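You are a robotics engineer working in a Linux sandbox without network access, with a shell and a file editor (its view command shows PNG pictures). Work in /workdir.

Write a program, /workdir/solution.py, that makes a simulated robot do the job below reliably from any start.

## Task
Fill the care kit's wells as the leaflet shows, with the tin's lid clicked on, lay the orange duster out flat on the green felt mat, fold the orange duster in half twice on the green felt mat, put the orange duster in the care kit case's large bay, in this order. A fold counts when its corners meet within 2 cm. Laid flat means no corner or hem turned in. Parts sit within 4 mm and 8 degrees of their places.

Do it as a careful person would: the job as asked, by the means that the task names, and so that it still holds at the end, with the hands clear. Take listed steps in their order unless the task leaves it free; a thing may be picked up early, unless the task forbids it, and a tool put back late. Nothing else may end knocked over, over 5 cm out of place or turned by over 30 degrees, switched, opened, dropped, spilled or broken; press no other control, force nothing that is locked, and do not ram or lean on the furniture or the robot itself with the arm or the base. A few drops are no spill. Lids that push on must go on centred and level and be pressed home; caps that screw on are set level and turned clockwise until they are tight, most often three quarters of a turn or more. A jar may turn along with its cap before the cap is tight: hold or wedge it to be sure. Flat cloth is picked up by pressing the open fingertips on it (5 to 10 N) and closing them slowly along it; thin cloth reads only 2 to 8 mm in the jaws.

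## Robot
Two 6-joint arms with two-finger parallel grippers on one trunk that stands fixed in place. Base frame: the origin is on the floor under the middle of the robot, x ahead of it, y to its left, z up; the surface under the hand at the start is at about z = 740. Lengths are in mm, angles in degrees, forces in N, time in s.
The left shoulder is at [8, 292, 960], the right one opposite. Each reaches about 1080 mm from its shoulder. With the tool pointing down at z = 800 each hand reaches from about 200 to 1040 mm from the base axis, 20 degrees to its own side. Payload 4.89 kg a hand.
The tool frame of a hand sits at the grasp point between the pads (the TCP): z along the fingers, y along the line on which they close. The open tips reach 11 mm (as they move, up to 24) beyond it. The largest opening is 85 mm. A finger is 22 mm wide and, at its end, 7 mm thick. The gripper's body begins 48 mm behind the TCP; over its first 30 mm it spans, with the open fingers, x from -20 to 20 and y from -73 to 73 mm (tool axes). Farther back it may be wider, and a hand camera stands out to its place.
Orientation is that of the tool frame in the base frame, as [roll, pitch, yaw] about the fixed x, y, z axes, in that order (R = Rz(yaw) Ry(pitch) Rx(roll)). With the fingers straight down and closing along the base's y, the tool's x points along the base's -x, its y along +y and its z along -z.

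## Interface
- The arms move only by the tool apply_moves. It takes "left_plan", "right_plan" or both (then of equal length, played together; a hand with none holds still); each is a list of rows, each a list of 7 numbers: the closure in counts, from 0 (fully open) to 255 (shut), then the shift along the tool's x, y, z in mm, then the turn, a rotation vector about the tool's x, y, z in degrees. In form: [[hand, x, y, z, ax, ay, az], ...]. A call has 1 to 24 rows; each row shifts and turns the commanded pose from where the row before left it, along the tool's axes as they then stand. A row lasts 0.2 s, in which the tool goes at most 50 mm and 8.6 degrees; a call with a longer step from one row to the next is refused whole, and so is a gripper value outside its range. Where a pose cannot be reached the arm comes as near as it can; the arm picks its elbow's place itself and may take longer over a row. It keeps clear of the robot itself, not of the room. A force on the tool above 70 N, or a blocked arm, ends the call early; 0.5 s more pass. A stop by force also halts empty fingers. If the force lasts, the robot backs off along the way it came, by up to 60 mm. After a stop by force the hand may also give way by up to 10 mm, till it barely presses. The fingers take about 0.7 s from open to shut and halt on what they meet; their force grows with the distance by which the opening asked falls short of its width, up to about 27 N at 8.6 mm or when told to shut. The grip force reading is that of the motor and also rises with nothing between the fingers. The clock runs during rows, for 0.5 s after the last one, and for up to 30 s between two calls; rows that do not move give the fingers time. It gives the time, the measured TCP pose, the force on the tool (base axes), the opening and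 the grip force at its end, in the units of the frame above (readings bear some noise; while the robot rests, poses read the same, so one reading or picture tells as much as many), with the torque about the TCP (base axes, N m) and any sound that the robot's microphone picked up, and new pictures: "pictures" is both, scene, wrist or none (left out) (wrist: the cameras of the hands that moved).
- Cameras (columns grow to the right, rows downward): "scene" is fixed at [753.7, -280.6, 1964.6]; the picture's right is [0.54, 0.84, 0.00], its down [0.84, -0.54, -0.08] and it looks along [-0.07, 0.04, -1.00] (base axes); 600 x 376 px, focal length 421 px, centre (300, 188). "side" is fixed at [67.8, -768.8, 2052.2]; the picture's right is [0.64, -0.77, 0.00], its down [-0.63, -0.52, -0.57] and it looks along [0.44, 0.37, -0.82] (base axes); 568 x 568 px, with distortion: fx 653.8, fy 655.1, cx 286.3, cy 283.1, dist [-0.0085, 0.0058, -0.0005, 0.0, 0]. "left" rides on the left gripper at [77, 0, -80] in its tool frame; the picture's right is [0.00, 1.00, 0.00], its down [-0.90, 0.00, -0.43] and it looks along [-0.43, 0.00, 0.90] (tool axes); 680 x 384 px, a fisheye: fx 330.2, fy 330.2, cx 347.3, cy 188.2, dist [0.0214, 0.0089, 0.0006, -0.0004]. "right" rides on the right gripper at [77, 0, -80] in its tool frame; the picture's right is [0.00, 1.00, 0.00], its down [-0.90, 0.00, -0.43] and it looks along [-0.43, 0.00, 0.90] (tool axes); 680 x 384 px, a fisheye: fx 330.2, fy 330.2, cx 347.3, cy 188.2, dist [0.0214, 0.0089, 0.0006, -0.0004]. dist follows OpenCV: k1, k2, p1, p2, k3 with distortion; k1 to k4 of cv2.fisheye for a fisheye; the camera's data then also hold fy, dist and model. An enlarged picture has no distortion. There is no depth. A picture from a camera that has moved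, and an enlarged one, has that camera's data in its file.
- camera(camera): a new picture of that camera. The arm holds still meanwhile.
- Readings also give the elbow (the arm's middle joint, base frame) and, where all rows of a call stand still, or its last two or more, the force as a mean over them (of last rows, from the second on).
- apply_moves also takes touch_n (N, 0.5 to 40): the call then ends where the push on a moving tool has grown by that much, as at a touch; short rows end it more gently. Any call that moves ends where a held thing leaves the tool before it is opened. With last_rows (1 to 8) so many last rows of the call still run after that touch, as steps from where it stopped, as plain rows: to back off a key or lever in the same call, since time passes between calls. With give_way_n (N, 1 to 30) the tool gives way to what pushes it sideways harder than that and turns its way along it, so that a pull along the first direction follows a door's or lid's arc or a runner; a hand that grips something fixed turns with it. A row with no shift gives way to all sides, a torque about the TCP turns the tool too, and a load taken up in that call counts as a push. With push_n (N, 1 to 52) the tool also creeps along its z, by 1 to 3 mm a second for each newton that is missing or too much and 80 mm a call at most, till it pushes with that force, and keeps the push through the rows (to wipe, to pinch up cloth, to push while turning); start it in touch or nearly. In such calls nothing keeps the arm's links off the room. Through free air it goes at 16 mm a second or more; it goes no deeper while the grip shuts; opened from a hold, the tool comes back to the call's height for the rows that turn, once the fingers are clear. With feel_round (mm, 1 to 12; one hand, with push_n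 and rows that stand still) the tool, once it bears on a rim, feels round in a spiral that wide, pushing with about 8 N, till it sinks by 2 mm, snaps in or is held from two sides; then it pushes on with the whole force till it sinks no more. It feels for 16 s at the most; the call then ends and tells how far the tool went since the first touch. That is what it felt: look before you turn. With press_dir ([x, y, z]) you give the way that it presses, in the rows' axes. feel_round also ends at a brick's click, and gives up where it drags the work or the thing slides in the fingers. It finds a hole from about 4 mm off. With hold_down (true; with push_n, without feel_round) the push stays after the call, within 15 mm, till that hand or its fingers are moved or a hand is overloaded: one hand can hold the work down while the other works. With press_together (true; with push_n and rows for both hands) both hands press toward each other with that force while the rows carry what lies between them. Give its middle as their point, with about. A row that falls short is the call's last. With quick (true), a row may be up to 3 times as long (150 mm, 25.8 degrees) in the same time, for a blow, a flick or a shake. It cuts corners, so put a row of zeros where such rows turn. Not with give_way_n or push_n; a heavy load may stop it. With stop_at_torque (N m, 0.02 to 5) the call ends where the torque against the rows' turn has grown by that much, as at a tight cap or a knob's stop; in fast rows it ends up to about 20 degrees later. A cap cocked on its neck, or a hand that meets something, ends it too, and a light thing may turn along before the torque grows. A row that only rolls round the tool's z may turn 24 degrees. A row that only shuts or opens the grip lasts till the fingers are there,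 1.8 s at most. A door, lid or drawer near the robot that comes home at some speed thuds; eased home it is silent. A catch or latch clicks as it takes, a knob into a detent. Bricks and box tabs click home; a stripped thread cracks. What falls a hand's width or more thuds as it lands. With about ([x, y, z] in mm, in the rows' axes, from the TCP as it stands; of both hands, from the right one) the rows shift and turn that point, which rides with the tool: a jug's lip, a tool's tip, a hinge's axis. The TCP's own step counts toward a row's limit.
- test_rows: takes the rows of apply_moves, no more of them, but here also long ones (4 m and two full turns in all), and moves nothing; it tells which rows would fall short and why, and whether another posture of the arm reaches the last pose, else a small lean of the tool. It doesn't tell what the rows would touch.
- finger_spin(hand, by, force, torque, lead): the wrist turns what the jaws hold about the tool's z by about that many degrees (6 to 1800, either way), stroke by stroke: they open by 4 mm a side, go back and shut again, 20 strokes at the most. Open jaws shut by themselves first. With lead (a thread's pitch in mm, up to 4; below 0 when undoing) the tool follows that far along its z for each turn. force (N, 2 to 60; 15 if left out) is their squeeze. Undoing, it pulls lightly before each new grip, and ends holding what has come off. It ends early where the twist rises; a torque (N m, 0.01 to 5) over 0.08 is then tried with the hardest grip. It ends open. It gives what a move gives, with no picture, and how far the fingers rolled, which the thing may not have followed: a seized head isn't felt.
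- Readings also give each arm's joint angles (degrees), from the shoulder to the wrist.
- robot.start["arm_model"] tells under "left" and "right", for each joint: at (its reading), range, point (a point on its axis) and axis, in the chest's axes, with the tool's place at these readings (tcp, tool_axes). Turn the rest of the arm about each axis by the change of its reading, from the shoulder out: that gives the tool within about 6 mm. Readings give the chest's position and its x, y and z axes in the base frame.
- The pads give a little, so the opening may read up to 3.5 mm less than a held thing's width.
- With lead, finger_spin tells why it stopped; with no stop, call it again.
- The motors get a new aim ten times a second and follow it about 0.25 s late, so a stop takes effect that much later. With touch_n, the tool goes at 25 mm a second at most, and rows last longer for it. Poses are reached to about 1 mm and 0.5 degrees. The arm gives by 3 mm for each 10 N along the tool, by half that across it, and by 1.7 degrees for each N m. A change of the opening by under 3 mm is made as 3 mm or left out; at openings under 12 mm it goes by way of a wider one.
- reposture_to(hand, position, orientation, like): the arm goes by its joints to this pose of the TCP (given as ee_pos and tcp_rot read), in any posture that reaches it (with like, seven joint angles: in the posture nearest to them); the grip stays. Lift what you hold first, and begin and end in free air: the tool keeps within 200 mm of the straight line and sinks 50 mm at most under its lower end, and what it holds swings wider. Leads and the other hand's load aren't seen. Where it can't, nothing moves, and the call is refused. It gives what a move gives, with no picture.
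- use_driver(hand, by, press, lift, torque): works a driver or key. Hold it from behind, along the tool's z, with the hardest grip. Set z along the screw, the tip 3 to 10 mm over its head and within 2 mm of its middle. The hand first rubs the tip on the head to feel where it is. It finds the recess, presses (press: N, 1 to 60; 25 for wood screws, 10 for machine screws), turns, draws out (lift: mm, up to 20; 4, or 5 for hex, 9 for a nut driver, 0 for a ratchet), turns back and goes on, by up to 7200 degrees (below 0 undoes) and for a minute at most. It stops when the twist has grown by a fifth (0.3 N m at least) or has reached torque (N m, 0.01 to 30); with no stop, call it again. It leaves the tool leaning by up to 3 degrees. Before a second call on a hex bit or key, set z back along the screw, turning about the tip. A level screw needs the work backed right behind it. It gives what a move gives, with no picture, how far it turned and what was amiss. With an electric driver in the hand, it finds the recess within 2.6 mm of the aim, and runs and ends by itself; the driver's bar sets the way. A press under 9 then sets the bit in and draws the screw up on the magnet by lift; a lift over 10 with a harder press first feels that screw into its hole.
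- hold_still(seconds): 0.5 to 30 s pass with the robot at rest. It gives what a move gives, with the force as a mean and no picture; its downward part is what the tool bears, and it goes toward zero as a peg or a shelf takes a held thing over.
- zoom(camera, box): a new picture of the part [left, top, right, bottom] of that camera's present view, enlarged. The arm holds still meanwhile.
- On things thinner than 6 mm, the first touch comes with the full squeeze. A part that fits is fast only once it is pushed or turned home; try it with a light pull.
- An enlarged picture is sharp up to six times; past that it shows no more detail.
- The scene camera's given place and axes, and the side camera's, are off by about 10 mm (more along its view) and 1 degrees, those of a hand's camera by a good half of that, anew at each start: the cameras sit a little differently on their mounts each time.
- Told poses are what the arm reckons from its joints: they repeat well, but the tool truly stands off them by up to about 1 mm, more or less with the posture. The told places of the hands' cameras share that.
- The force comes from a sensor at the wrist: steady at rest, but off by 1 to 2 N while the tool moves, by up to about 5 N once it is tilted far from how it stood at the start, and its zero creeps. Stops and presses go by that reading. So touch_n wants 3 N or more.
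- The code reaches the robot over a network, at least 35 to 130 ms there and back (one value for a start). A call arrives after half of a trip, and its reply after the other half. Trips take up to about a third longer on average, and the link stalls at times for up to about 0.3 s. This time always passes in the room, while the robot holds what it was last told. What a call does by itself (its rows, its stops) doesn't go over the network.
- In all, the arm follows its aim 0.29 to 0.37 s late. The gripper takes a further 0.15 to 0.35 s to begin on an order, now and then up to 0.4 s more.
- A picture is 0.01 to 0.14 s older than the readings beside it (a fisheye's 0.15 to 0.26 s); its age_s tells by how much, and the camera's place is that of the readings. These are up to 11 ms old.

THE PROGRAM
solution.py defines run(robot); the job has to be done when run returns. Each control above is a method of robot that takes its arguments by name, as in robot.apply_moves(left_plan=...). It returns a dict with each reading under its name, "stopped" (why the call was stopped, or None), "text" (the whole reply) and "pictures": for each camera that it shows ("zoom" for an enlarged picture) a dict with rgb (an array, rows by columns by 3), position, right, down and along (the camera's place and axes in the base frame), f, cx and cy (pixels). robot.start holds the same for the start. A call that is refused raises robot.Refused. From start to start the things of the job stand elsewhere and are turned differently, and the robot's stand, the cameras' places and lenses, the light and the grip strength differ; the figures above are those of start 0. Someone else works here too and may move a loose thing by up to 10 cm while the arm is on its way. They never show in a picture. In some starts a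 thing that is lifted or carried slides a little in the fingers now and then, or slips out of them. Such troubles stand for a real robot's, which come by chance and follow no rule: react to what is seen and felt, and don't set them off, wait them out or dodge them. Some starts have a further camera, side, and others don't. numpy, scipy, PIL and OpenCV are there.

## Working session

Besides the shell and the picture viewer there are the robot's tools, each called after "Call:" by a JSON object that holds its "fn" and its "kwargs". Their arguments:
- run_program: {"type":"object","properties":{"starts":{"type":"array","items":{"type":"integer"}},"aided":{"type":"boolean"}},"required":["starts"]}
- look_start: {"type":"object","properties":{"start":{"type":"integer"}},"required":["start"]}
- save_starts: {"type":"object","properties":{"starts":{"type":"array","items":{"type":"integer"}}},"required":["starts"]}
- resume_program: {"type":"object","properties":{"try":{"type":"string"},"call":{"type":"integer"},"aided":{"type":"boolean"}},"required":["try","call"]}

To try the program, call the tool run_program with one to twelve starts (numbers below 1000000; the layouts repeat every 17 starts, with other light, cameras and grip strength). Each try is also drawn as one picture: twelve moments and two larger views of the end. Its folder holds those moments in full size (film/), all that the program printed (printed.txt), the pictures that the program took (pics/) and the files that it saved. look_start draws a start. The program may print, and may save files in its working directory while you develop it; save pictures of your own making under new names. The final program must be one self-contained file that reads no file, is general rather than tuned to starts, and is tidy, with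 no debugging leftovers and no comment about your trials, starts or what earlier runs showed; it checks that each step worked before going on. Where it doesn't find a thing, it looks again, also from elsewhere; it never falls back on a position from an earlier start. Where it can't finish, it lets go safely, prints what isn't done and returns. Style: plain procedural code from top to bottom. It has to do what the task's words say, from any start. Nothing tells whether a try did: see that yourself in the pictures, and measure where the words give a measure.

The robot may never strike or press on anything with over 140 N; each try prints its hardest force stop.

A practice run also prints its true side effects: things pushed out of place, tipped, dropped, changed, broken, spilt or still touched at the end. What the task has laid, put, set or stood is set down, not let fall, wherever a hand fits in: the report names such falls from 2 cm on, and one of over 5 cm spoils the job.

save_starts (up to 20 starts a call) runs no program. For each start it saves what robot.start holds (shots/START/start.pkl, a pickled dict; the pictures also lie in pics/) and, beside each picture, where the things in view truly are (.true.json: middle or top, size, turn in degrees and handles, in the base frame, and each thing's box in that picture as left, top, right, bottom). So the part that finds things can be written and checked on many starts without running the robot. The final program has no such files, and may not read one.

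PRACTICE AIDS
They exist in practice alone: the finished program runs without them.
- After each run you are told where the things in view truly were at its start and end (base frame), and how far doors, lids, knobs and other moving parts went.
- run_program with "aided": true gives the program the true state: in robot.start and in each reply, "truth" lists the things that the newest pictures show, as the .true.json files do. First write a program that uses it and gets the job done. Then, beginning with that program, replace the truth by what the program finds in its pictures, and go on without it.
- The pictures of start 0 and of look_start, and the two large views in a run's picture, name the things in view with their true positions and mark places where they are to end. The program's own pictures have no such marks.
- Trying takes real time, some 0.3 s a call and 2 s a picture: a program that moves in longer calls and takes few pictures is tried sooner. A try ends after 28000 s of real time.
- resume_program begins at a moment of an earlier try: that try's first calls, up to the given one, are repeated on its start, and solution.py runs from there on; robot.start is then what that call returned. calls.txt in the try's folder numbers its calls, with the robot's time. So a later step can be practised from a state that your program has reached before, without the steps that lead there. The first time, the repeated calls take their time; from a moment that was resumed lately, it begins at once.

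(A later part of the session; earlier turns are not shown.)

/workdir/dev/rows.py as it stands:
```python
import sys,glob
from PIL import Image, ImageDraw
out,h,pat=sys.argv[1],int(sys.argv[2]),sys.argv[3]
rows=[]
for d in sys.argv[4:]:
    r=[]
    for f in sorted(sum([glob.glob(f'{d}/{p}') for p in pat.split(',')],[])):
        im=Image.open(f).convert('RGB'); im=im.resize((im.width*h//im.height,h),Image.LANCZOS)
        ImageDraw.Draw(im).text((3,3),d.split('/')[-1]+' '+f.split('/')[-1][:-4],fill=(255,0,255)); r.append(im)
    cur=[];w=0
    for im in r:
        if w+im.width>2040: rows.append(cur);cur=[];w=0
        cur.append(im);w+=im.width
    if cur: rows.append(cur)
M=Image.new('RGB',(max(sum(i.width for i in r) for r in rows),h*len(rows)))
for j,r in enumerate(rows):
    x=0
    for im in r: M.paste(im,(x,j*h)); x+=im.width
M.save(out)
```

Call:
{"fn": "run_program", "kwargs": {"starts": [0,1,2,3,4,5,6,7,9,10,13,15], "aided": true}}

```text
start 0: the program ran to its end; ended at 212 s after 105 calls; force stops 0; side effects: none; picture: runs/020_start0/film.png
truly, at the start (base frame, mm): care kit case middle [669.0, -566.0, 753.0], turned -158.0 degrees; beeswax tin middle [591.0, 77.0, 755.0], turned -142.0 degrees; buffing brush middle [717.0, 266.0, 755.0], turned 78.0 degrees; leather oil bottle middle [770.0, 163.0, 778.0], turned 174.0 degrees; leather dye bottle middle [726.0, 36.0, 774.0], turned 170.0 degrees; wool dauber middle [523.0, 41.0, 766.0], turned -99.0 degrees; edge slicker middle [587.0, 217.0, 754.0], turned 8.0 degrees; suede eraser middle [699.0, 134.0, 757.0], turned -40.0 degrees; beeswax tin lid middle [600.0, 359.0, 744.0], turned -20.0 degrees; orange duster middle [583.0, -67.0, 758.0], its own corners [[502.0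, 25.0, 749.0], [565.0, -72.0, 744.0], [556.0, -124.0, 743.0], [638.0, 12.0, 742.0]], 27% lying open; green felt mat top [720.0, -180.0, 742.0], turned -90.0 degrees; care kit case's large bay top [698.0, -639.0, 746.0], turned -158.0 degrees; kit leaflet middle [909.0, 240.0, 873.0], turned -90.0 degrees
truly, at the end (base frame, mm): care kit case middle [669.0, -566.0, 753.0], turned -158.0 degrees; beeswax tin middle [591.0, 77.0, 755.0], turned -142.0 degrees; buffing brush middle [717.0, 266.0, 755.0], turned 78.0 degrees; leather oil bottle middle [770.0, 163.0, 778.0], turned 174.0 degrees; leather dye bottle middle [726.0, 36.0, 774.0], turned 170.0 degrees; wool dauber middle [523.0, 41.0, 766.0], turned -99.0 degrees; edge slicker middle [587.0, 217.0, 754.0], turned 8.0 degrees; suede eraser middle [699.0, 134.0, 757.0], turned -40.0 degrees; beeswax tin lid middle [600.0, 359.0, 744.0], turned -20.0 degrees; orange duster middle [736.0, -131.0, 747.0], its own corners [[583.0, -218.0, 745.0], [790.0, -284.0, 744.0], [764.0, -24.0, 749.0], [677.0, 30.0, 745.0]], 66% lying open; green felt mat top [720.0, -180.0, 742.0], turned -90.0 degrees; care kit case's large bay top [698.0, -639.0, 746.0], turned -158.0 degrees

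start 1: the program ran to its end; ended at 216 s after 105 calls; force stops 0; side effects: none; picture: runs/020_start1/film.png
truly, at the start (base frame, mm): care kit case middle [504.0, -375.0, 753.0], turned -80.0 degrees; beeswax tin middle [352.0, 307.0, 755.0], turned 73.0 degrees; buffing brush middle [552.0, 398.0, 755.0], turned 89.0 degrees; leather oil bottle middle [423.0, 470.0, 778.0], turned 130.0 degrees; leather dye bottle middle [456.0, 396.0, 774.0], turned 175.0 degrees; wool dauber middle [551.0, 510.0, 766.0], turned 27.0 degrees; edge slicker middle [428.0, 300.0, 754.0], turned -105.0 degrees; suede eraser middle [517.0, 286.0, 757.0], turned -114.0 degrees; beeswax tin lid middle [389.0, 397.0, 744.0], turned -103.0 degrees; orange duster middle [450.0, 80.0, 762.0], its own corners [[369.0, 92.0, 751.0], [445.0, 73.0, 742.0], [427.0, 10.0, 743.0], [480.0, 162.0, 743.0]], 22% lying open; green felt mat top [520.0, 20.0, 742.0], turned -90.0 degrees; care kit case's large bay top [581.0, -361.0, 746.0], turned -80.0 degrees; kit leaflet middle [709.0, 440.0, 873.0], turned -90.0 degrees
truly, at the end (base frame, mm): care kit case middle [504.0, -375.0, 753.0], turned -80.0 degrees; beeswax tin middle [352.0, 307.0, 755.0], turned 73.0 degrees; buffing brush middle [552.0, 398.0, 755.0], turned 89.0 degrees; leather oil bottle middle [423.0, 470.0, 778.0], turned 130.0 degrees; leather dye bottle middle [456.0, 396.0, 774.0], turned 175.0 degrees; wool dauber middle [551.0, 510.0, 766.0], turned 27.0 degrees; edge slicker middle [428.0, 300.0, 754.0], turned -105.0 degrees; suede eraser middle [517.0, 286.0, 757.0], turned -114.0 degrees; beeswax tin lid middle [389.0, 397.0, 744.0], turned -103.0 degrees; orange duster middle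 [437.0, -43.0, 748.0], its own corners [[403.0, -80.0, 747.0], [322.0, 87.0, 766.0], [339.0, -107.0, 743.0], [593.0, -126.0, 743.0]], 54% lying open; green felt mat top [520.0, 20.0, 742.0], turned -90.0 degrees; care kit case's large bay top [581.0, -361.0, 746.0], turned -80.0 degrees

start 2: the program ran to its end; ended at 241 s after 123 calls; force stops 0; side effects: none; picture: runs/020_start2/film.png
truly, at the start (base frame, mm): care kit case middle [733.0, -458.0, 753.0], turned 100.0 degrees; beeswax tin middle [724.0, 96.0, 755.0], turned -99.0 degrees; buffing brush middle [666.0, 419.0, 755.0], turned -101.0 degrees; leather oil bottle middle [575.0, 79.0, 778.0], turned 21.0 degrees; leather dye bottle middle [731.0, 216.0, 774.0], turned 112.0 degrees; wool dauber middle [668.0, 167.0, 766.0], turned -107.0 degrees; edge slicker middle [546.0, 371.0, 754.0], turned 119.0 degrees; suede eraser middle [636.0, 263.0, 757.0], turned 163.0 degrees; beeswax tin lid middle [580.0, 184.0, 744.0], turned -143.0 degrees; orange duster middle [633.0, 24.0, 759.0], its own corners [[569.0, 42.0, 743.0], [619.0, 11.0, 744.0], [628.0, -45.0, 748.0], [617.0, 138.0, 741.0]], 27% lying open; green felt mat top [720.0, -130.0, 742.0], turned -90.0 degrees; care kit case's large bay top [656.0, -471.0, 746.0], turned 100.0 degrees
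truly, at the end (base frame, mm): care kit case middle [733.0, -458.0, 753.0], turned 100.0 degrees; beeswax tin middle [724.0, 96.0, 755.0], turned -99.0 degrees; buffing brush middle [666.0, 419.0, 755.0], turned -101.0 degrees; leather oil bottle middle [571.0, 88.0, 778.0], turned 13.0 degrees; leather dye bottle middle [731.0, 216.0, 774.0], turned 112.0 degrees; wool dauber middle [668.0, 167.0, 766.0], turned -107.0 degrees; edge slicker middle [546.0, 371.0, 754.0], turned 119.0 degrees; suede eraser middle [636.0, 263.0, 757.0], turned 163.0 degrees; beeswax tin lid middle [580.0, 184.0, 744.0], turned -143.0 degrees; orange duster middle [647.0, -114.0, 754.0], its own corners [[679.0, -40.0, 743.0], [736.0, -86.0, 743.0], [753.0, -98.0, 743.0], [644.0, -122.0, 743.0]], 28% lying open; green felt mat top [720.0, -130.0, 742.0], turned -90.0 degrees; care kit case's large bay top [656.0, -471.0, 746.0], turned 100.0 degrees

start 3: the program ran to its end; ended at 210 s after 101 calls; force stops 0; side effects: none; picture: runs/020_start3/film.png
truly, at the start (base frame, mm): care kit case middle [646.0, -544.0, 754.0], turned 16.0 degrees; beeswax tin middle [658.0, 13.0, 755.0], turned -8.0 degrees; buffing brush middle [577.0, 24.0, 755.0], turned 91.0 degrees; leather oil bottle middle [771.0, -34.0, 779.0], turned -157.0 degrees; leather dye bottle middle [634.0, 81.0, 774.0], turned -137.0 degrees; wool dauber middle [722.0, 191.0, 766.0], turned -114.0 degrees; edge slicker middle [613.0, 166.0, 754.0], turned -76.0 degrees; suede eraser middle [765.0, 95.0, 757.0], turned 144.0 degrees; beeswax tin lid middle [546.0, 164.0, 744.0], turned 87.0 degrees; orange duster middle [558.0, -110.0, 758.0], its own corners [[488.0, -125.0, 733.0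], [541.0, -124.0, 745.0], [661.0, -198.0, 743.0], [548.0, -18.0, 741.0]], 33% lying open; green felt mat top [720.0, -230.0, 742.0], turned -90.0 degrees; care kit case's large bay top [625.0, -469.0, 748.0], turned 16.0 degrees; kit leaflet middle [909.0, 190.0, 873.0], turned -90.0 degrees
truly, at the end (base frame, mm): care kit case middle [646.0, -544.0, 754.0], turned 16.0 degrees; beeswax tin middle [658.0, 13.0, 755.0], turned -8.0 degrees; buffing brush middle [577.0, 24.0, 755.0], turned 91.0 degrees; leather oil bottle middle [771.0, -34.0, 779.0], turned -157.0 degrees; leather dye bottle middle [634.0, 81.0, 774.0], turned -137.0 degrees; wool dauber middle [722.0, 191.0, 766.0], turned -114.0 degrees; edge slicker middle [613.0, 166.0, 754.0], turned -76.0 degrees; suede eraser middle [765.0, 95.0, 757.0], turned 144.0 degrees; beeswax tin lid middle [546.0, 164.0, 744.0], turned 87.0 degrees; orange duster middle [714.0, -270.0, 756.0], its own corners [[656.0, -122.0, 743.0], [717.0, -259.0, 743.0], [727.0, -389.0, 750.0], [702.0, -266.0, 746.0]], 27% lying open; green felt mat top [720.0, -230.0, 742.0], turned -90.0 degrees; care kit case's large bay top [625.0, -469.0, 748.0], turned 16.0 degrees

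start 4: the program ran to its end; ended at 224 s after 108 calls; force stops 0; side effects: none; picture: runs/020_start4/film.png
truly, at the start (base frame, mm): care kit case middle [861.0, -544.0, 754.0], turned -34.0 degrees; beeswax tin middle [845.0, 374.0, 755.0], turned 59.0 degrees; buffing brush middle [828.0, 99.0, 755.0], turned 3.0 degrees; leather oil bottle middle [765.0, 154.0, 778.0], turned 20.0 degrees; leather dye bottle middle [876.0, 154.0, 774.0], turned 122.0 degrees; wool dauber middle [672.0, 220.0, 766.0], turned 26.0 degrees; edge slicker middle [881.0, 244.0, 754.0], turned 7.0 degrees; suede eraser middle [745.0, 81.0, 757.0], turned -107.0 degrees; beeswax tin lid middle [759.0, 12.0, 746.0], turned -176.0 degrees; orange duster middle [750.0, -48.0, 762.0], its own corners [[671.0, -22.0, 752.0], [739.0, -65.0, 743.0], [728.0, -96.0, 743.0], [782.0, 31.0, 749.0]], 21% lying open; green felt mat top [870.0, -180.0, 742.0], turned -90.0 degrees; care kit case's large bay top [905.0, -479.0, 748.0], turned -34.0 degrees
truly, at the end (base frame, mm): care kit case middle [861.0, -544.0, 754.0], turned -34.0 degrees; beeswax tin middle [845.0, 374.0, 755.0], turned 59.0 degrees; buffing brush middle [828.0, 99.0, 755.0], turned 3.0 degrees; leather oil bottle middle [765.0, 154.0, 778.0], turned 20.0 degrees; leather dye bottle middle [876.0, 154.0, 774.0], turned 122.0 degrees; wool dauber middle [672.0, 220.0, 766.0], turned 26.0 degrees; edge slicker middle [881.0, 244.0, 754.0], turned 7.0 degrees; suede eraser middle [745.0, 81.0, 757.0], turned -107.0 degrees; beeswax tin lid middle [752.0, 7.0, 746.0], turned 179.0 degrees; orange duster middle [830.0, -245.0, 749.0], its own corners [[815.0, -250.0, 745.0], [717.0, -131.0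, 772.0], [722.0, -261.0, 745.0], [911.0, -287.0, 770.0]], 40% lying open; green felt mat top [870.0, -180.0, 742.0], turned -90.0 degrees; care kit case's large bay top [905.0, -479.0, 748.0], turned -34.0 degrees

start 5: the program ran to its end; ended at 215 s after 97 calls; force stops 0; side effects: none; picture: runs/020_start5/film.png
truly, at the start (base frame, mm): care kit case middle [744.0, -432.0, 754.0], turned 19.0 degrees; beeswax tin middle [772.0, 137.0, 755.0], turned 94.0 degrees; buffing brush middle [687.0, 210.0, 755.0], turned 113.0 degrees; leather oil bottle middle [591.0, 199.0, 778.0], turned -74.0 degrees; leather dye bottle middle [591.0, 264.0, 774.0], turned 108.0 degrees; wool dauber middle [571.0, 109.0, 766.0], turned -55.0 degrees; edge slicker middle [732.0, 395.0, 754.0], turned -39.0 degrees; suede eraser middle [651.0, 390.0, 757.0], turned -154.0 degrees; beeswax tin lid middle [675.0, 305.0, 744.0], turned 31.0 degrees; orange duster middle [658.0, 90.0, 761.0], its own corners [[591.0, 152.0, 751.0], [649.0, 93.0, 743.0], [612.0, 53.0, 764.0], [707.0, 175.0, 741.0]], 25% lying open; green felt mat top [770.0, -80.0, 742.0], turned -90.0 degrees; care kit case's large bay top [718.0, -359.0, 748.0], turned 19.0 degrees; kit leaflet middle [949.0, 342.0, 873.0], turned -89.0 degrees
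truly, at the end (base frame, mm): care kit case middle [744.0, -432.0, 754.0], turned 19.0 degrees; beeswax tin middle [772.0, 137.0, 755.0], turned 94.0 degrees; buffing brush middle [687.0, 210.0, 755.0], turned 113.0 degrees; leather oil bottle middle [591.0, 199.0, 778.0], turned -74.0 degrees; leather dye bottle middle [591.0, 264.0, 774.0], turned 108.0 degrees; wool dauber middle [763.0, 3.0, 755.0], turned -172.0 degrees; edge slicker middle [732.0, 395.0, 754.0], turned -39.0 degrees; suede eraser middle [651.0, 390.0, 757.0], turned -154.0 degrees; beeswax tin lid middle [675.0, 305.0, 744.0], turned 31.0 degrees; orange duster middle [706.0, -95.0, 747.0], its own corners [[645.0, -74.0, 743.0], [545.0, -14.0, 740.0], [780.0, -51.0, 754.0], [781.0, -149.0, 758.0]], 56% lying open; green felt mat top [770.0, -80.0, 742.0], turned -90.0 degrees; care kit case's large bay top [718.0, -359.0, 748.0], turned 19.0 degrees

start 6: the program ran to its end; ended at 238 s after 115 calls; force stops 0; side effects: none; picture: runs/020_start6/film.png
truly, at the start (base frame, mm): care kit case middle [666.0, -409.0, 753.0], turned 151.0 degrees; beeswax tin middle [493.0, 214.0, 755.0], turned -152.0 degrees; buffing brush middle [574.0, 486.0, 755.0], turned -136.0 degrees; leather oil bottle middle [526.0, 390.0, 778.0], turned 140.0 degrees; leather dye bottle middle [719.0, 200.0, 774.0], turned -83.0 degrees; wool dauber middle [680.0, 492.0, 766.0], turned 30.0 degrees; edge slicker middle [624.0, 395.0, 754.0], turned 4.0 degrees; suede eraser middle [689.0, 282.0, 757.0], turned 60.0 degrees; beeswax tin lid middle [616.0, 201.0, 744.0], turned 155.0 degrees; orange duster middle [554.0, 57.0, 760.0], its own corners [[465.0, 90.0, 750.0],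 [535.0, 50.0, 743.0], [570.0, -26.0, 755.0], [595.0, 135.0, 743.0]], 28% lying open; green felt mat top [670.0, -30.0, 742.0], turned -90.0 degrees; care kit case's large bay top [629.0, -478.0, 746.0], turned 151.0 degrees; kit leaflet middle [857.0, 382.0, 873.0], turned -90.0 degrees
truly, at the end (base frame, mm): care kit case middle [666.0, -409.0, 753.0], turned 151.0 degrees; beeswax tin middle [493.0, 214.0, 755.0], turned -152.0 degrees; buffing brush middle [574.0, 486.0, 755.0], turned -136.0 degrees; leather oil bottle middle [526.0, 390.0, 778.0], turned 140.0 degrees; leather dye bottle middle [719.0, 200.0, 774.0], turned -83.0 degrees; wool dauber middle [680.0, 492.0, 766.0], turned 30.0 degrees; edge slicker middle [624.0, 395.0, 754.0], turned 4.0 degrees; suede eraser middle [689.0, 282.0, 757.0], turned 60.0 degrees; beeswax tin lid middle [616.0, 201.0, 744.0], turned 155.0 degrees; orange duster middle [638.0, -38.0, 745.0], its own corners [[531.0, -23.0, 751.0], [497.0, 75.0, 743.0], [775.0, 76.0, 748.0], [786.0, -96.0, 743.0]], 70% lying open; green felt mat top [670.0, -30.0, 742.0], turned -90.0 degrees; care kit case's large bay top [629.0, -478.0, 746.0], turned 151.0 degrees

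start 7: the program ran to its end; ended at 218 s after 106 calls; force stops 0; side effects: none; picture: runs/020_start7/film.png
truly, at the start (base frame, mm): care kit case middle [873.0, -459.0, 753.0], turned -56.0 degrees; beeswax tin middle [855.0, 333.0, 755.0], turned -39.0 degrees; buffing brush middle [642.0, 441.0, 755.0], turned 74.0 degrees; leather oil bottle middle [829.0, 223.0, 778.0], turned 40.0 degrees; leather dye bottle middle [736.0, 230.0, 774.0], turned 35.0 degrees; wool dauber middle [752.0, 136.0, 766.0], turned 29.0 degrees; edge slicker middle [736.0, 422.0, 754.0], turned -33.0 degrees; suede eraser middle [686.0, 307.0, 757.0], turned -82.0 degrees; beeswax tin lid middle [842.0, 144.0, 744.0], turned 59.0 degrees; orange duster middle [746.0, 65.0, 762.0], its own corners [[712.0, 165.0, 746.0], [741.0, 62.0, 742.0], [703.0, -4.0, 743.0], [739.0, 162.0, 789.0]], 25% lying open; green felt mat top [820.0, -80.0, 742.0], turned -90.0 degrees; care kit case's large bay top [938.0, -415.0, 746.0], turned -56.0 degrees; kit leaflet middle [1009.0, 340.0, 873.0], turned -90.0 degrees
truly, at the end (base frame, mm): care kit case middle [873.0, -459.0, 753.0], turned -56.0 degrees; beeswax tin middle [855.0, 333.0, 755.0], turned -39.0 degrees; buffing brush middle [642.0, 441.0, 755.0], turned 74.0 degrees; leather oil bottle middle [829.0, 223.0, 778.0], turned 40.0 degrees; leather dye bottle middle [736.0, 230.0, 774.0], turned 35.0 degrees; wool dauber middle [761.0, 121.0, 766.0], turned 47.0 degrees; edge slicker middle [736.0, 422.0, 754.0], turned -33.0 degrees; suede eraser middle [686.0, 307.0, 757.0], turned -82.0 degrees; beeswax tin lid middle [842.0, 144.0, 744.0], turned 59.0 degrees; orange duster middle [844.0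, -58.0, 746.0], its own corners [[887.0, 131.0, 749.0], [762.0, -76.0, 745.0], [851.0, -227.0, 753.0], [698.0, -46.0, 743.0]], 53% lying open; green felt mat top [820.0, -80.0, 742.0], turned -90.0 degrees; care kit case's large bay top [938.0, -415.0, 746.0], turned -56.0 degrees

start 9: the program ran to its end; ended at 248 s after 131 calls; force stops 0; side effects: kit tin on the floor; kit lid on the floor; picture: runs/020_start9/film.png
truly, at the start (base frame, mm): care kit case middle [757.0, -596.0, 753.0], turned -136.0 degrees; beeswax tin middle [572.0, -174.0, 756.0], turned -82.0 degrees; buffing brush middle [662.0, 173.0, 755.0], turned 81.0 degrees; leather oil bottle middle [737.0, 93.0, 778.0], turned -51.0 degrees; leather dye bottle middle [824.0, 54.0, 774.0], turned -14.0 degrees; wool dauber middle [607.0, 263.0, 766.0], turned 44.0 degrees; edge slicker middle [765.0, 205.0, 754.0], turned 86.0 degrees; suede eraser middle [658.0, 50.0, 757.0], turned 78.0 degrees; beeswax tin lid middle [558.0, -42.0, 744.0], turned 123.0 degrees; orange duster middle [641.0, -1.0, 763.0], its own corners [[570.0, 26.0, 756.0], [635.0, -31.0, 745.0], [628.0, -104.0, 744.0], [667.0, 73.0, 741.0]], 21% lying open; green felt mat top [770.0, -180.0, 742.0], turned -90.0 degrees; care kit case's large bay top [811.0, -652.0, 746.0], turned -136.0 degrees
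truly, at the end (base frame, mm): care kit case middle [757.0, -596.0, 753.0], turned -136.0 degrees; beeswax tin middle [703.0, -124.0, 26.0], turned 38.0 degrees; buffing brush middle [662.0, 173.0, 755.0], turned 81.0 degrees; leather oil bottle middle [737.0, 93.0, 778.0], turned -51.0 degrees; leather dye bottle middle [824.0, 54.0, 774.0], turned -14.0 degrees; wool dauber middle [607.0, 263.0, 766.0], turned 44.0 degrees; edge slicker middle [765.0, 205.0, 754.0], turned 86.0 degrees; suede eraser middle [658.0, 50.0, 757.0], turned 78.0 degrees; beeswax tin lid middle [499.0, -77.0, 4.0], turned 66.0 degrees; orange duster middle [787.0, -155.0, 754.0], its own corners [[836.0, 3.0, 743.0], [663.0, -138.0, 756.0], [804.0, -293.0, 746.0], [716.0, -139.0, 745.0]], 37% lying open; green felt mat top [770.0, -180.0, 742.0], turned -90.0 degrees; care kit case's large bay top [811.0, -652.0, 746.0], turned -136.0 degrees

start 10: the program ran to its end; ended at 232 s after 108 calls; force stops 0; side effects: none; picture: runs/020_start10/film.png
truly, at the start (base frame, mm): care kit case middle [774.0, -441.0, 754.0], turned -133.0 degrees; beeswax tin middle [638.0, 117.0, 755.0], turned -140.0 degrees; buffing brush middle [638.0, 256.0, 755.0], turned -159.0 degrees; leather oil bottle middle [751.0, 167.0, 778.0], turned -119.0 degrees; leather dye bottle middle [588.0, 321.0, 774.0], turned 49.0 degrees; wool dauber middle [782.0, 95.0, 766.0], turned 107.0 degrees; edge slicker middle [774.0, 376.0, 754.0], turned 168.0 degrees; suede eraser middle [781.0, 250.0, 757.0], turned -100.0 degrees; beeswax tin lid middle [663.0, 368.0, 744.0], turned 63.0 degrees; orange duster middle [706.0, -17.0, 761.0], its own corners [[618.0, 4.0, 760.0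], [690.0, -18.0, 743.0], [696.0, -79.0, 743.0], [722.0, 78.0, 741.0]], 25% lying open; green felt mat top [770.0, -130.0, 742.0], turned -90.0 degrees; care kit case's large bay top [831.0, -494.0, 747.0], turned -133.0 degrees
truly, at the end (base frame, mm): care kit case middle [774.0, -441.0, 754.0], turned -133.0 degrees; beeswax tin middle [638.0, 117.0, 755.0], turned -140.0 degrees; buffing brush middle [638.0, 256.0, 755.0], turned -159.0 degrees; leather oil bottle middle [751.0, 167.0, 778.0], turned -119.0 degrees; leather dye bottle middle [588.0, 321.0, 774.0], turned 49.0 degrees; wool dauber middle [782.0, 95.0, 766.0], turned 107.0 degrees; edge slicker middle [774.0, 376.0, 754.0], turned 168.0 degrees; suede eraser middle [781.0, 250.0, 757.0], turned -100.0 degrees; beeswax tin lid middle [663.0, 368.0, 744.0], turned 63.0 degrees; orange duster middle [767.0, -244.0, 753.0], its own corners [[613.0, -182.0, 744.0], [851.0, -309.0, 761.0], [722.0, -191.0, 750.0], [841.0, -309.0, 758.0]], 22% lying open; green felt mat top [770.0, -130.0, 742.0], turned -90.0 degrees; care kit case's large bay top [831.0, -494.0, 747.0], turned -133.0 degrees

start 13: the program ran to its end; ended at 273 s after 132 calls; force stops 0; side effects: none; picture: runs/020_start13/film.png
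truly, at the start (base frame, mm): care kit case middle [843.0, -383.0, 754.0], turned 20.0 degrees; beeswax tin middle [727.0, 279.0, 755.0], turned 151.0 degrees; buffing brush middle [857.0, 396.0, 755.0], turned 149.0 degrees; leather oil bottle middle [690.0, 203.0, 778.0], turned -13.0 degrees; leather dye bottle middle [815.0, 241.0, 774.0], turned 90.0 degrees; wool dauber middle [790.0, 185.0, 766.0], turned -78.0 degrees; edge slicker middle [906.0, 493.0, 754.0], turned -60.0 degrees; suede eraser middle [814.0, 291.0, 757.0], turned 92.0 degrees; beeswax tin lid middle [898.0, 227.0, 744.0], turned 34.0 degrees; orange duster middle [783.0, 46.0, 762.0], its own corners [[700.0, 33.0, 757.0], [771.0, 43.0, 743.0], [772.0, -19.0, 752.0], [765.0, 151.0, 743.0]], 27% lying open; green felt mat top [870.0, -30.0, 742.0], turned -90.0 degrees; care kit case's large bay top [815.0, -309.0, 748.0], turned 20.0 degrees
truly, at the end (base frame, mm): care kit case middle [843.0, -383.0, 754.0], turned 20.0 degrees; beeswax tin middle [727.0, 279.0, 755.0], turned 151.0 degrees; buffing brush middle [857.0, 396.0, 755.0], turned 149.0 degrees; leather oil bottle middle [748.0, 180.0, 756.0], turned -155.0 degrees; leather dye bottle middle [815.0, 241.0, 774.0], turned 90.0 degrees; wool dauber middle [790.0, 185.0, 766.0], turned -78.0 degrees; edge slicker middle [906.0, 493.0, 754.0], turned -60.0 degrees; suede eraser middle [814.0, 291.0, 757.0], turned 92.0 degrees; beeswax tin lid middle [898.0, 227.0, 744.0], turned 34.0 degrees; orange duster middle [851.0, -6.0, 744.0], its own corners [[721.0, 130.0, 743.0], [934.0, 124.0, 744.0], [940.0, -144.0, 743.0], [723.0, -144.0, 745.0]], 87% lying open; green felt mat top [870.0, -30.0, 742.0], turned -90.0 degrees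; care kit case's large bay top [815.0, -309.0, 748.0], turned 20.0 degrees

start 15: the program ran to its end; ended at 209 s after 98 calls; force stops 0; side effects: none; picture: runs/020_start15/film.png
truly, at the start (base frame, mm): care kit case middle [698.0, -498.0, 753.0], turned 117.0 degrees; beeswax tin middle [508.0, 172.0, 755.0], turned -174.0 degrees; buffing brush middle [660.0, 405.0, 755.0], turned 83.0 degrees; leather oil bottle middle [520.0, 404.0, 778.0], turned -174.0 degrees; leather dye bottle middle [614.0, 195.0, 774.0], turned 48.0 degrees; wool dauber middle [530.0, 262.0, 766.0], turned 85.0 degrees; edge slicker middle [603.0, 313.0, 754.0], turned 149.0 degrees; suede eraser middle [699.0, 251.0, 757.0], turned -108.0 degrees; beeswax tin lid middle [516.0, 339.0, 744.0], turned 100.0 degrees; orange duster middle [606.0, 31.0, 761.0], its own corners [[530.0, 92.0, 761.0], [591.0, 42.0, 745.0], [572.0, -38.0, 747.0], [675.0, 114.0, 745.0]], 29% lying open; green felt mat top [670.0, -80.0, 742.0], turned -90.0 degrees; care kit case's large bay top [628.0, -534.0, 746.0], turned 117.0 degrees; kit leaflet middle [859.0, 340.0, 873.0], turned -90.0 degrees
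truly, at the end (base frame, mm): care kit case middle [698.0, -498.0, 753.0], turned 117.0 degrees; beeswax tin middle [508.0, 172.0, 755.0], turned -174.0 degrees; buffing brush middle [660.0, 405.0, 755.0], turned 83.0 degrees; leather oil bottle middle [520.0, 404.0, 778.0], turned -174.0 degrees; leather dye bottle middle [614.0, 195.0, 774.0], turned 48.0 degrees; wool dauber middle [530.0, 262.0, 766.0], turned 85.0 degrees; edge slicker middle [603.0, 313.0, 754.0], turned 149.0 degrees; suede eraser middle [699.0, 251.0, 757.0], turned -108.0 degrees; beeswax tin lid middle [516.0, 339.0, 744.0], turned 100.0 degrees; orange duster middle [678.0, -146.0, 754.0], its own corners [[633.0, -46.0, 743.0], [588.0, -203.0, 777.0], [688.0, -166.0, 776.0], [651.0, -128.0, 779.0]], 33% lying open; green felt mat top [670.0, -80.0, 742.0], turned -90.0 degrees; care kit case's large bay top [628.0, -534.0, 746.0], turned 117.0 degrees
```

Call:
{"fn": "resume_program", "kwargs": {"try": "019_start6", "call": 147, "aided": true}}

```text
start 6: the program ran to its end; ended at 406 s after 72 calls; force stops 0; side effects: none; picture: runs/021_start6/film.png
truly, at the start (base frame, mm): care kit case middle [666.0, -409.0, 753.0], turned 151.0 degrees; beeswax tin middle [493.0, 214.0, 755.0], turned -152.0 degrees; buffing brush middle [574.0, 486.0, 755.0], turned -136.0 degrees; leather oil bottle middle [526.0, 390.0, 778.0], turned 140.0 degrees; leather dye bottle middle [719.0, 200.0, 774.0], turned -83.0 degrees; wool dauber middle [680.0, 492.0, 766.0], turned 30.0 degrees; edge slicker middle [624.0, 395.0, 754.0], turned 4.0 degrees; suede eraser middle [689.0, 282.0, 757.0], turned 60.0 degrees; beeswax tin lid middle [616.0, 201.0, 744.0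], turned 155.0 degrees; orange duster middle [554.0, 57.0, 760.0], its own corners [[465.0, 90.0, 750.0], [535.0, 50.0, 743.0], [570.0, -26.0, 755.0], [595.0, 135.0, 743.0]], 28% lying open; green felt mat top [670.0, -30.0, 742.0], turned -90.0 degrees; care kit case's large bay top [629.0, -478.0, 746.0], turned 151.0 degrees; kit leaflet middle [857.0, 382.0, 873.0], turned -90.0 degrees
truly, at the end (base frame, mm): care kit case middle [666.0, -409.0, 753.0], turned 151.0 degrees; beeswax tin middle [493.0, 214.0, 755.0], turned -152.0 degrees; buffing brush middle [574.0, 486.0, 755.0], turned -136.0 degrees; leather oil bottle middle [526.0, 390.0, 778.0], turned 140.0 degrees; leather dye bottle middle [719.0, 200.0, 774.0], turned -83.0 degrees; wool dauber middle [680.0, 492.0, 766.0], turned 30.0 degrees; edge slicker middle [624.0, 395.0, 754.0], turned 4.0 degrees; suede eraser middle [689.0, 282.0, 757.0], turned 60.0 degrees; beeswax tin lid middle [616.0, 201.0, 744.0], turned 155.0 degrees; orange duster middle [595.0, -12.0, 756.0], its own corners [[607.0, 90.0, 743.0], [573.0, -5.0, 743.0], [694.0, 8.0, 743.0], [700.0, 3.0, 747.0]], 31% lying open; green felt mat top [670.0, -30.0, 742.0], turned -90.0 degrees; care kit case's large bay top [629.0, -478.0, 746.0], turned 151.0 degrees
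```

```bash
cd /workdir; grep -h wall runs/020_start{0,13}/log.txt runs/021_start6/log.txt; cut -c1-190 runs/021_start6/log.txt; grep -h pairtest runs/020_start{0,1,4,13,3}/log.txt | cut -c1-70 | sed -E 's/^\[[^]]*\] pairtest//' | paste -sd';' | sed 's/|//g; s/gap[ 0-9.]*//g'; python3 dev/rows.py pics/a.png 200 'd*top.png' runs/020_start{0,1,2,3,4,5,6,7,9,10,13,15}; python3 dev/rows.py pics/b.png 280 'd*.png' runs/021_start6
```

```text
wall 20:40:16
wall 20:52:24
wall 20:41:25
wall 20:54:44
wall 21:13:47
wall 21:20:20
wall 21:13:47
[1123/315 #27] pairtest 0 240 None 240.1 |  | gap 45.2 44.8
[1125/317 #28] pairtest 50 200 None 199.48 |  | gap 45.2 44.8
[1127/318 #29] pairtest 50 110 None 110.4 |  | gap 45.2 44.8
[1128/319 #30] pairtest 72 110 None 109.64 |  | gap 45.2 44.8
[1129/320 #31] pairtest 72 85 None 84.94 |  | gap 45.2 44.8
[1130/321 #32] pairtest 85 110 None 109.52 |  | gap 45.2 44.8
[1134/325 #33] pairtest 0 240 None 240.1 |  | gap 45.2 44.8
   cloth  [[-158, 147, 1], [-157, -117, 6], [115, -117, 1], [117, 145, 1]] open 0.97 top 13.0 sides [265. 273. 263. 276.] diag [381. 381.]
[1142/328 #36] flat? 1.0 [267.  276.3 261.7 273.5] 7.07 |  | gap 85.1 84.8
[1193/344 #40] pinch ('left', [-19.0, 133.0, 25.0], 0) ('right', [-21.0, -104.0, 25.0], 0) |  | gap 2.3 2.9
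[1216/349 #44] hang |  | gap 2.0 2.0
[1241/354 #47] laid |  | gap 2.0 2.0
   cloth  [[32, 144, 2], [-51, -114, 1], [-54, -117, 3], [32, 141, 4]] open 0.51 top 10.0 sides [272.   5. 273.   4.] diag [276. 269.]
[1281/370 #54] fold1 [137.  271.8 135.7 268.8] 5.06 |  | gap 85.1 85.1
[1354/388 #58] pinch ('left', [-122.0, 50.0, 28.0], 22) ('right', [-19.0, 15.0, 27.0], 6) |  | gap 2.0 3.2
[1383/392 #62] hang |  | gap 2.0 2.3
[1414/397 #65] laid |  | gap 2.0 2.9
   cloth  [[-63, 120, 1], [-97, 25, 1], [23, 38, 1], [29, 33, 5]] open 0.31 top 61.0 sides [101. 122.   9. 127.] diag [120. 127.]
[1434/405 #72] fold2 [145.6 116.9 157.8 171.9] 15.56 |  | gap 85.1 85.1
wall 21:20:20
 0 240 None 239.8    ; 50 200 None 199.87    ; 50 110 None 110.02    ; 72 110 None 109.45    ; 72 85 None 85.23    ; 85 110 None 109.45    ; 0 240 None 239.5    ; 0 240 None 240.1    ; 50 200 None 200.06    ; 50 110 None 110.09    ; 72 110 None 110.02    ; 72 85 None 85.51    ; 85 110 None 110.86    ; 0 240 None 240.3    ; 0 240 None 239.5    ; 50 200 None 200.01    ; 50 110 None 110.52    ; 72 110 None 109.89    ; 72 85 None 85.54    ; 85 110 None 110.36    ; 0 240 None 239.4    ; 0 240 None 239.3    ; 50 200 None 199.91    ; 50 110 None 110.23    ; 72 110 None 109.86    ; 72 85 None 85.16    ; 85 110 None 110.14    ; 0 240 None 239.9    ; 0 240 None 239.1    ; 50 200 None 198.73    ; 50 110 None 109.56    ; 72 110 None 109.13    ; 72 85 None 84.6    ; 85 110 None 108.71    ; 0 240 None 240.3    
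```

View /workdir/pics/a.png

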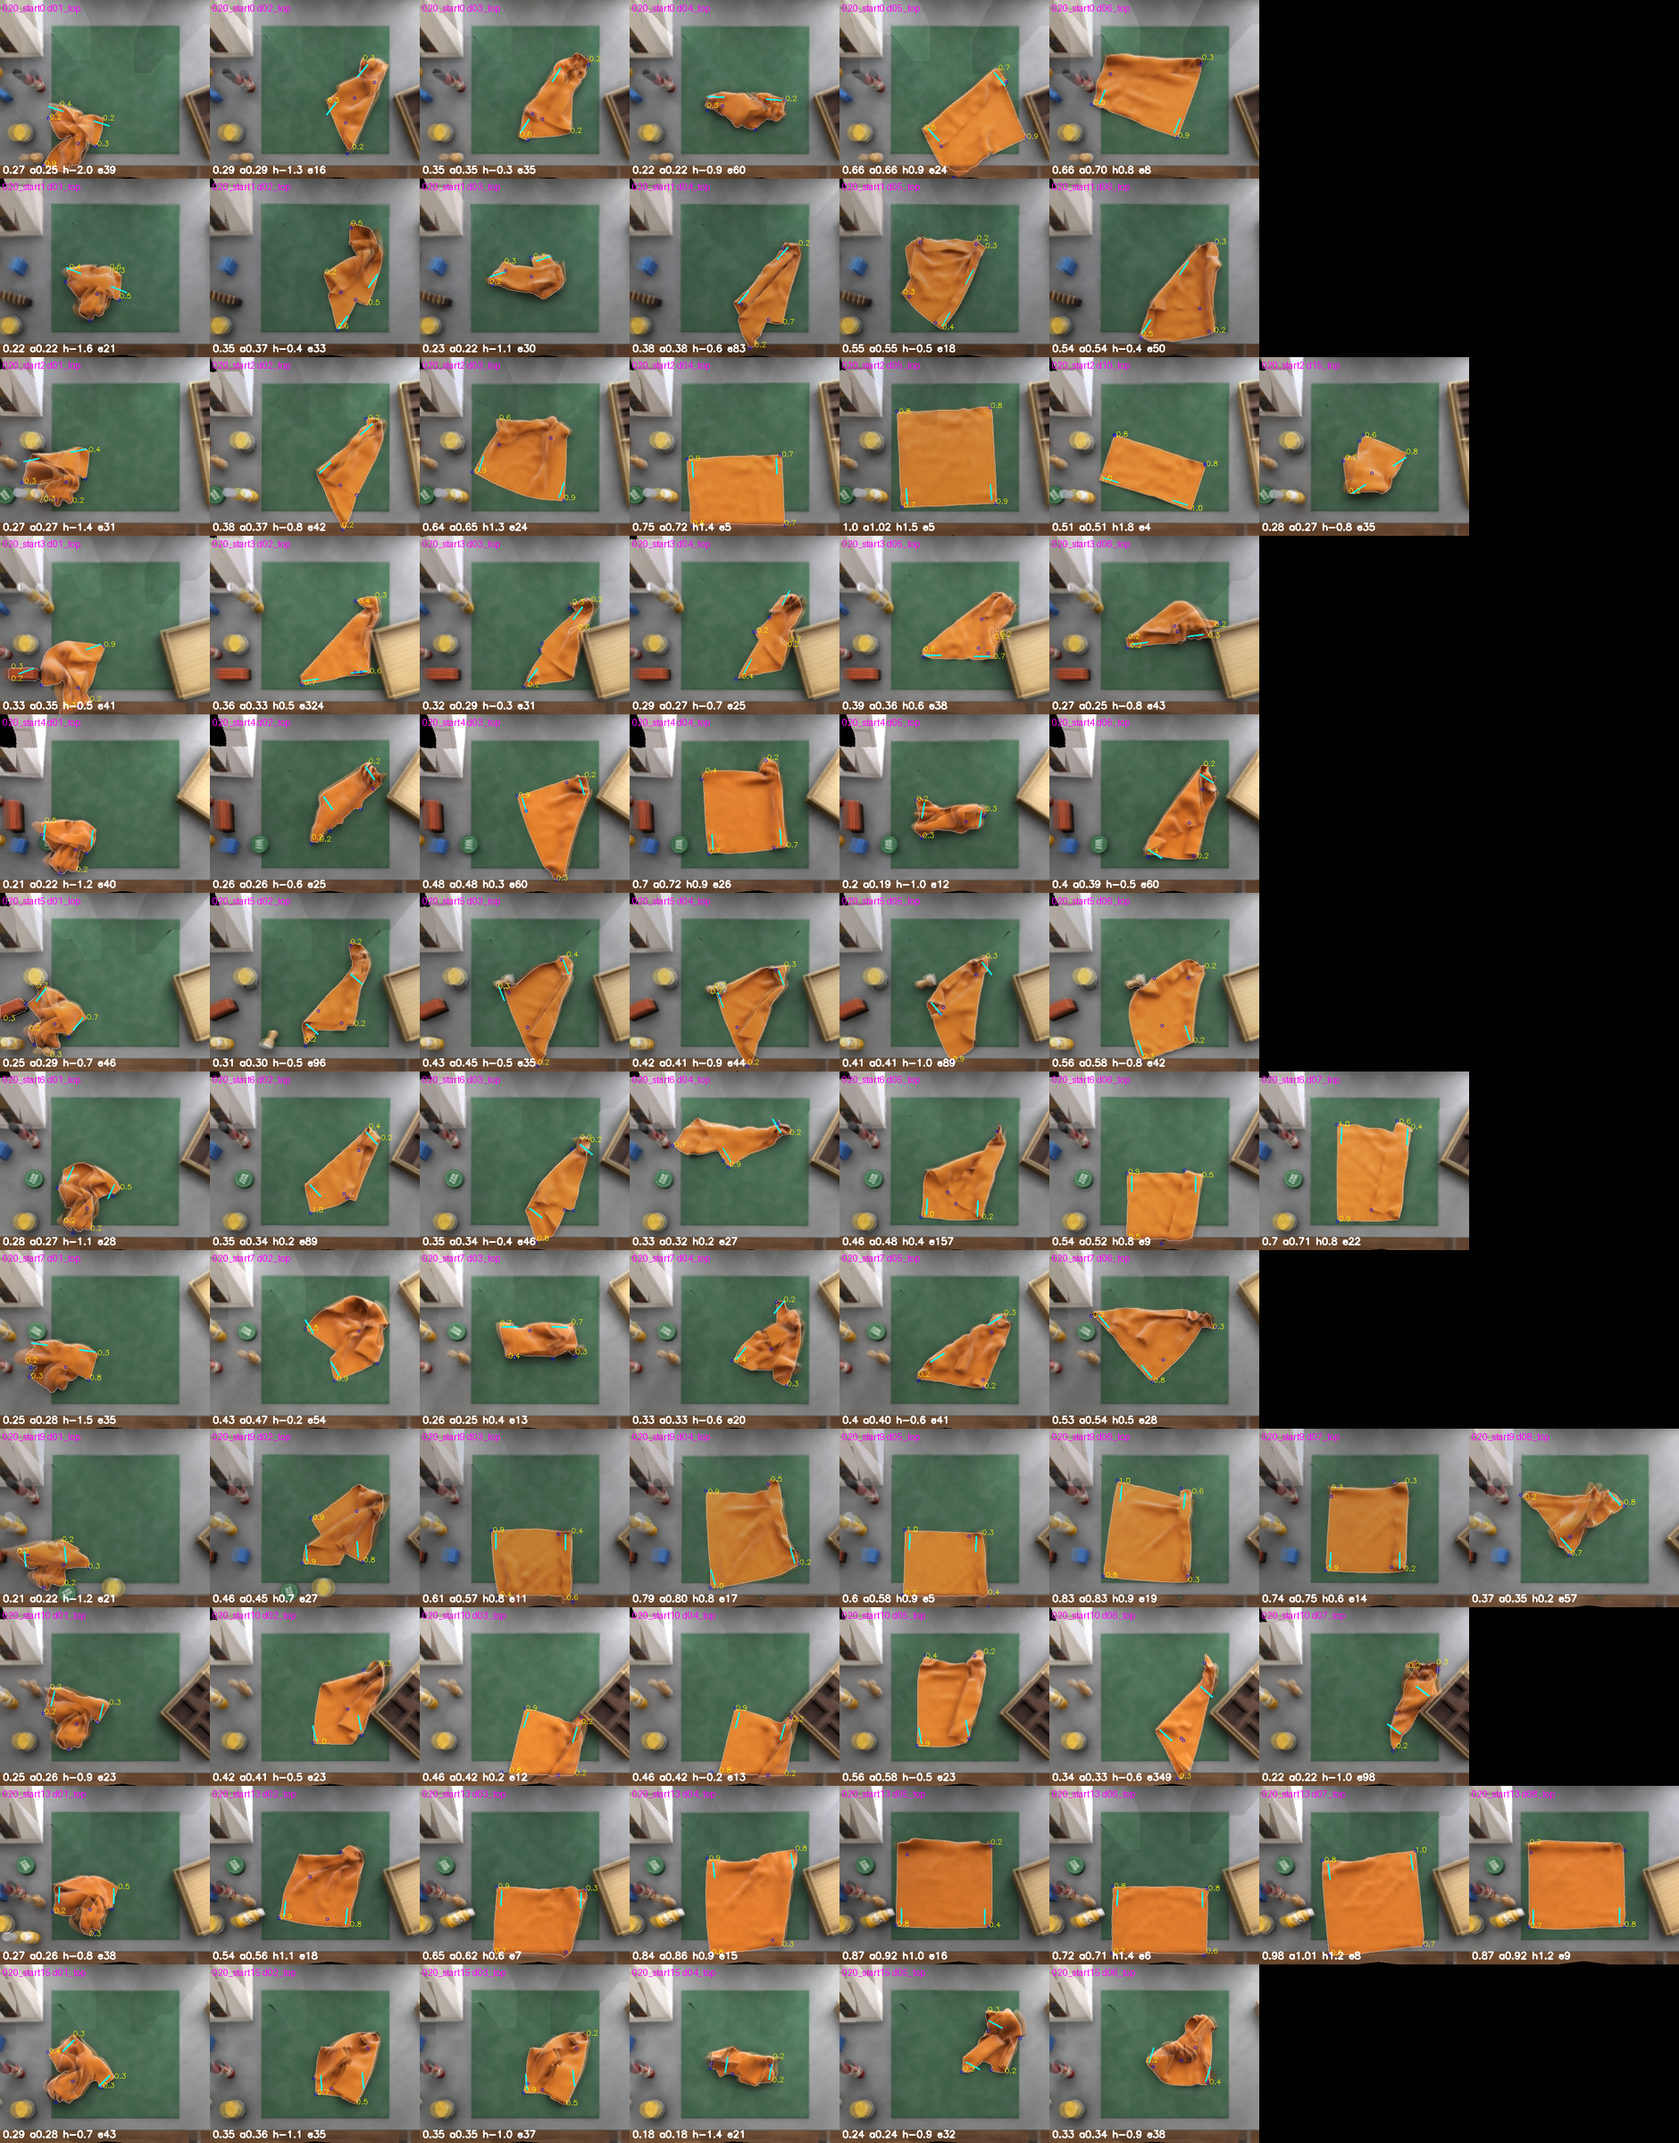

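View /workdir/pics/b.png

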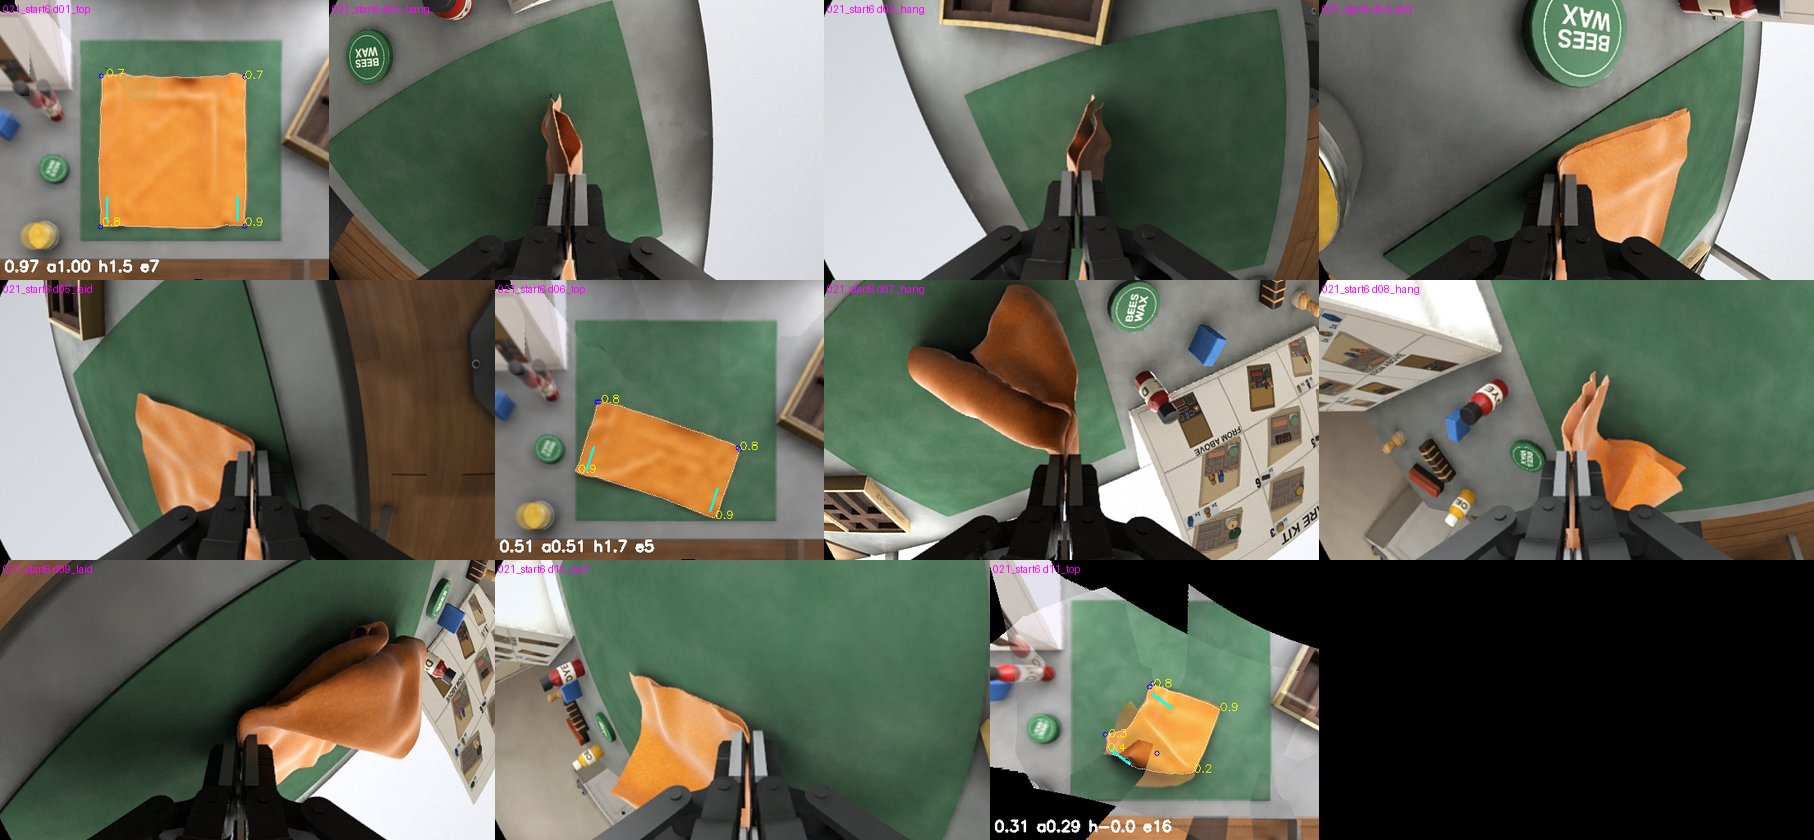

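```bash
cd /workdir; grep -h -B2 "BRING" runs/020_start*/log.txt | cut -c1-170 | sed -E 's/^\[[^]]*\] //'; grep -A14 "flat? 1.02" runs/020_start2/log.txt | cut -c1-170;  python3 dev/rows.py pics/b.png 300 'd1[1-5]*.png' runs/020_start2
```

```text
hem -0.28 -1 |  | gap 85.2 85.2
pinch ('left', [-83.0, 19.0, 26.0], 0) ('right', [24.0, -51.0, 26.0], 0) | stopped in row 6 (right hand): the arm was blocked | gap 10.0 5.2
BRING BACK |  | gap 10.0 2.9
--
hem -0.43 1 |  | gap 85.1 85.1
pinch ('left', [-145.0, -59.0, 26.0], 0) ('right', [-47.0, -129.0, 26.0], 0) |  | gap 5.9 4.0
BRING BACK |  | gap 2.0 2.0
--
hem -1.03 1 |  | gap 85.2 84.8
pinch ('left', [-59.0, 22.0, 27.0], 12) ('right', [-47.0, -106.0, 27.0], 12) |  | gap 2.4 2.9
BRING BACK |  | gap 2.4 2.9
--
hem 0.55 1 |  | gap 85.3 85.3
pinch ('left', [-86.0, 51.0, 27.0], 0) ('right', [-88.0, -70.0, 26.0], 0) |  | gap 5.0 2.9
BRING BACK |  | gap 2.2 2.9
--
pinch ('left', [-85.0, 94.0, 25.0], 0) ('right', [-71.0, -99.0, 26.0], 0) |  | gap 8.4 6.9
stretch 1 True 194.15 194.0 | stopped in row 3 (left hand): the force on the too | gap 8.4 2.4
BRING BACK |  | gap 8.0 2.4
--
hem -0.21 1 |  | gap 85.1 85.1
pinch ('left', [28.0, 42.0, 24.0], 2) ('right', [-73.0, -21.0, 27.0], 0) |  | gap 1.5 2.0
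BRING BACK |  | gap 1.5 2.0
--
hem 0.65 1 |  | gap 85.2 85.2
pinch ('left', [-95.0, 124.0, 26.0], 0) ('right', [-101.0, -72.0, 26.0], 0) |  | gap 8.4 7.2
BRING BACK | stopped in row 10 (right hand): the held thing lef | gap 2.0 0.0
[539/170 #87] flat? 1.02 [273.8 274.3 271.8 271.2] 5.08 |  | gap 85.1 85.1
[563/181 #91] pinch ('left', [-37.0, 145.0, 25.0], 0) ('right', [-25.0, -99.0, 26.0], 0) |  | gap 2.1 2.1
[586/186 #95] hang |  | gap 2.1 2.1
[609/190 #98] laid |  | gap 2.1 2.1
   cloth  [[31, 143, 1], [32, 143, 3], [-52, -115, 7], [-49, -117, 1]] open 0.51 top 9.0 sides [  2. 273.   7. 273.] diag [272. 274.]
[633/201 #105] fold1 [134.3 274.7 134.9 276. ] 3.74 |  | gap 84.7 85.1
[694/218 #109] pinch ('left', [-125.0, 50.0, 27.0], 22) ('right', [-23.0, 17.0, 27.0], 6) |  | gap 6.1 2.9
[728/224 #113] hang |  | gap 1.5 2.5
[757/228 #116] laid |  | gap 1.5 2.5
   cloth  [[-41, 89, 1], [15, 43, 1], [32, 31, 1], [-76, 7, 1]] open 0.28 top 39.0 sides [ 73.  21. 112.  89.] diag [94. 99.]
[783/241 #123] fold2 [128.9 132.2 179.8 145.5] 34.6 |  | gap 85.1 84.7
wall 20:54:30
```

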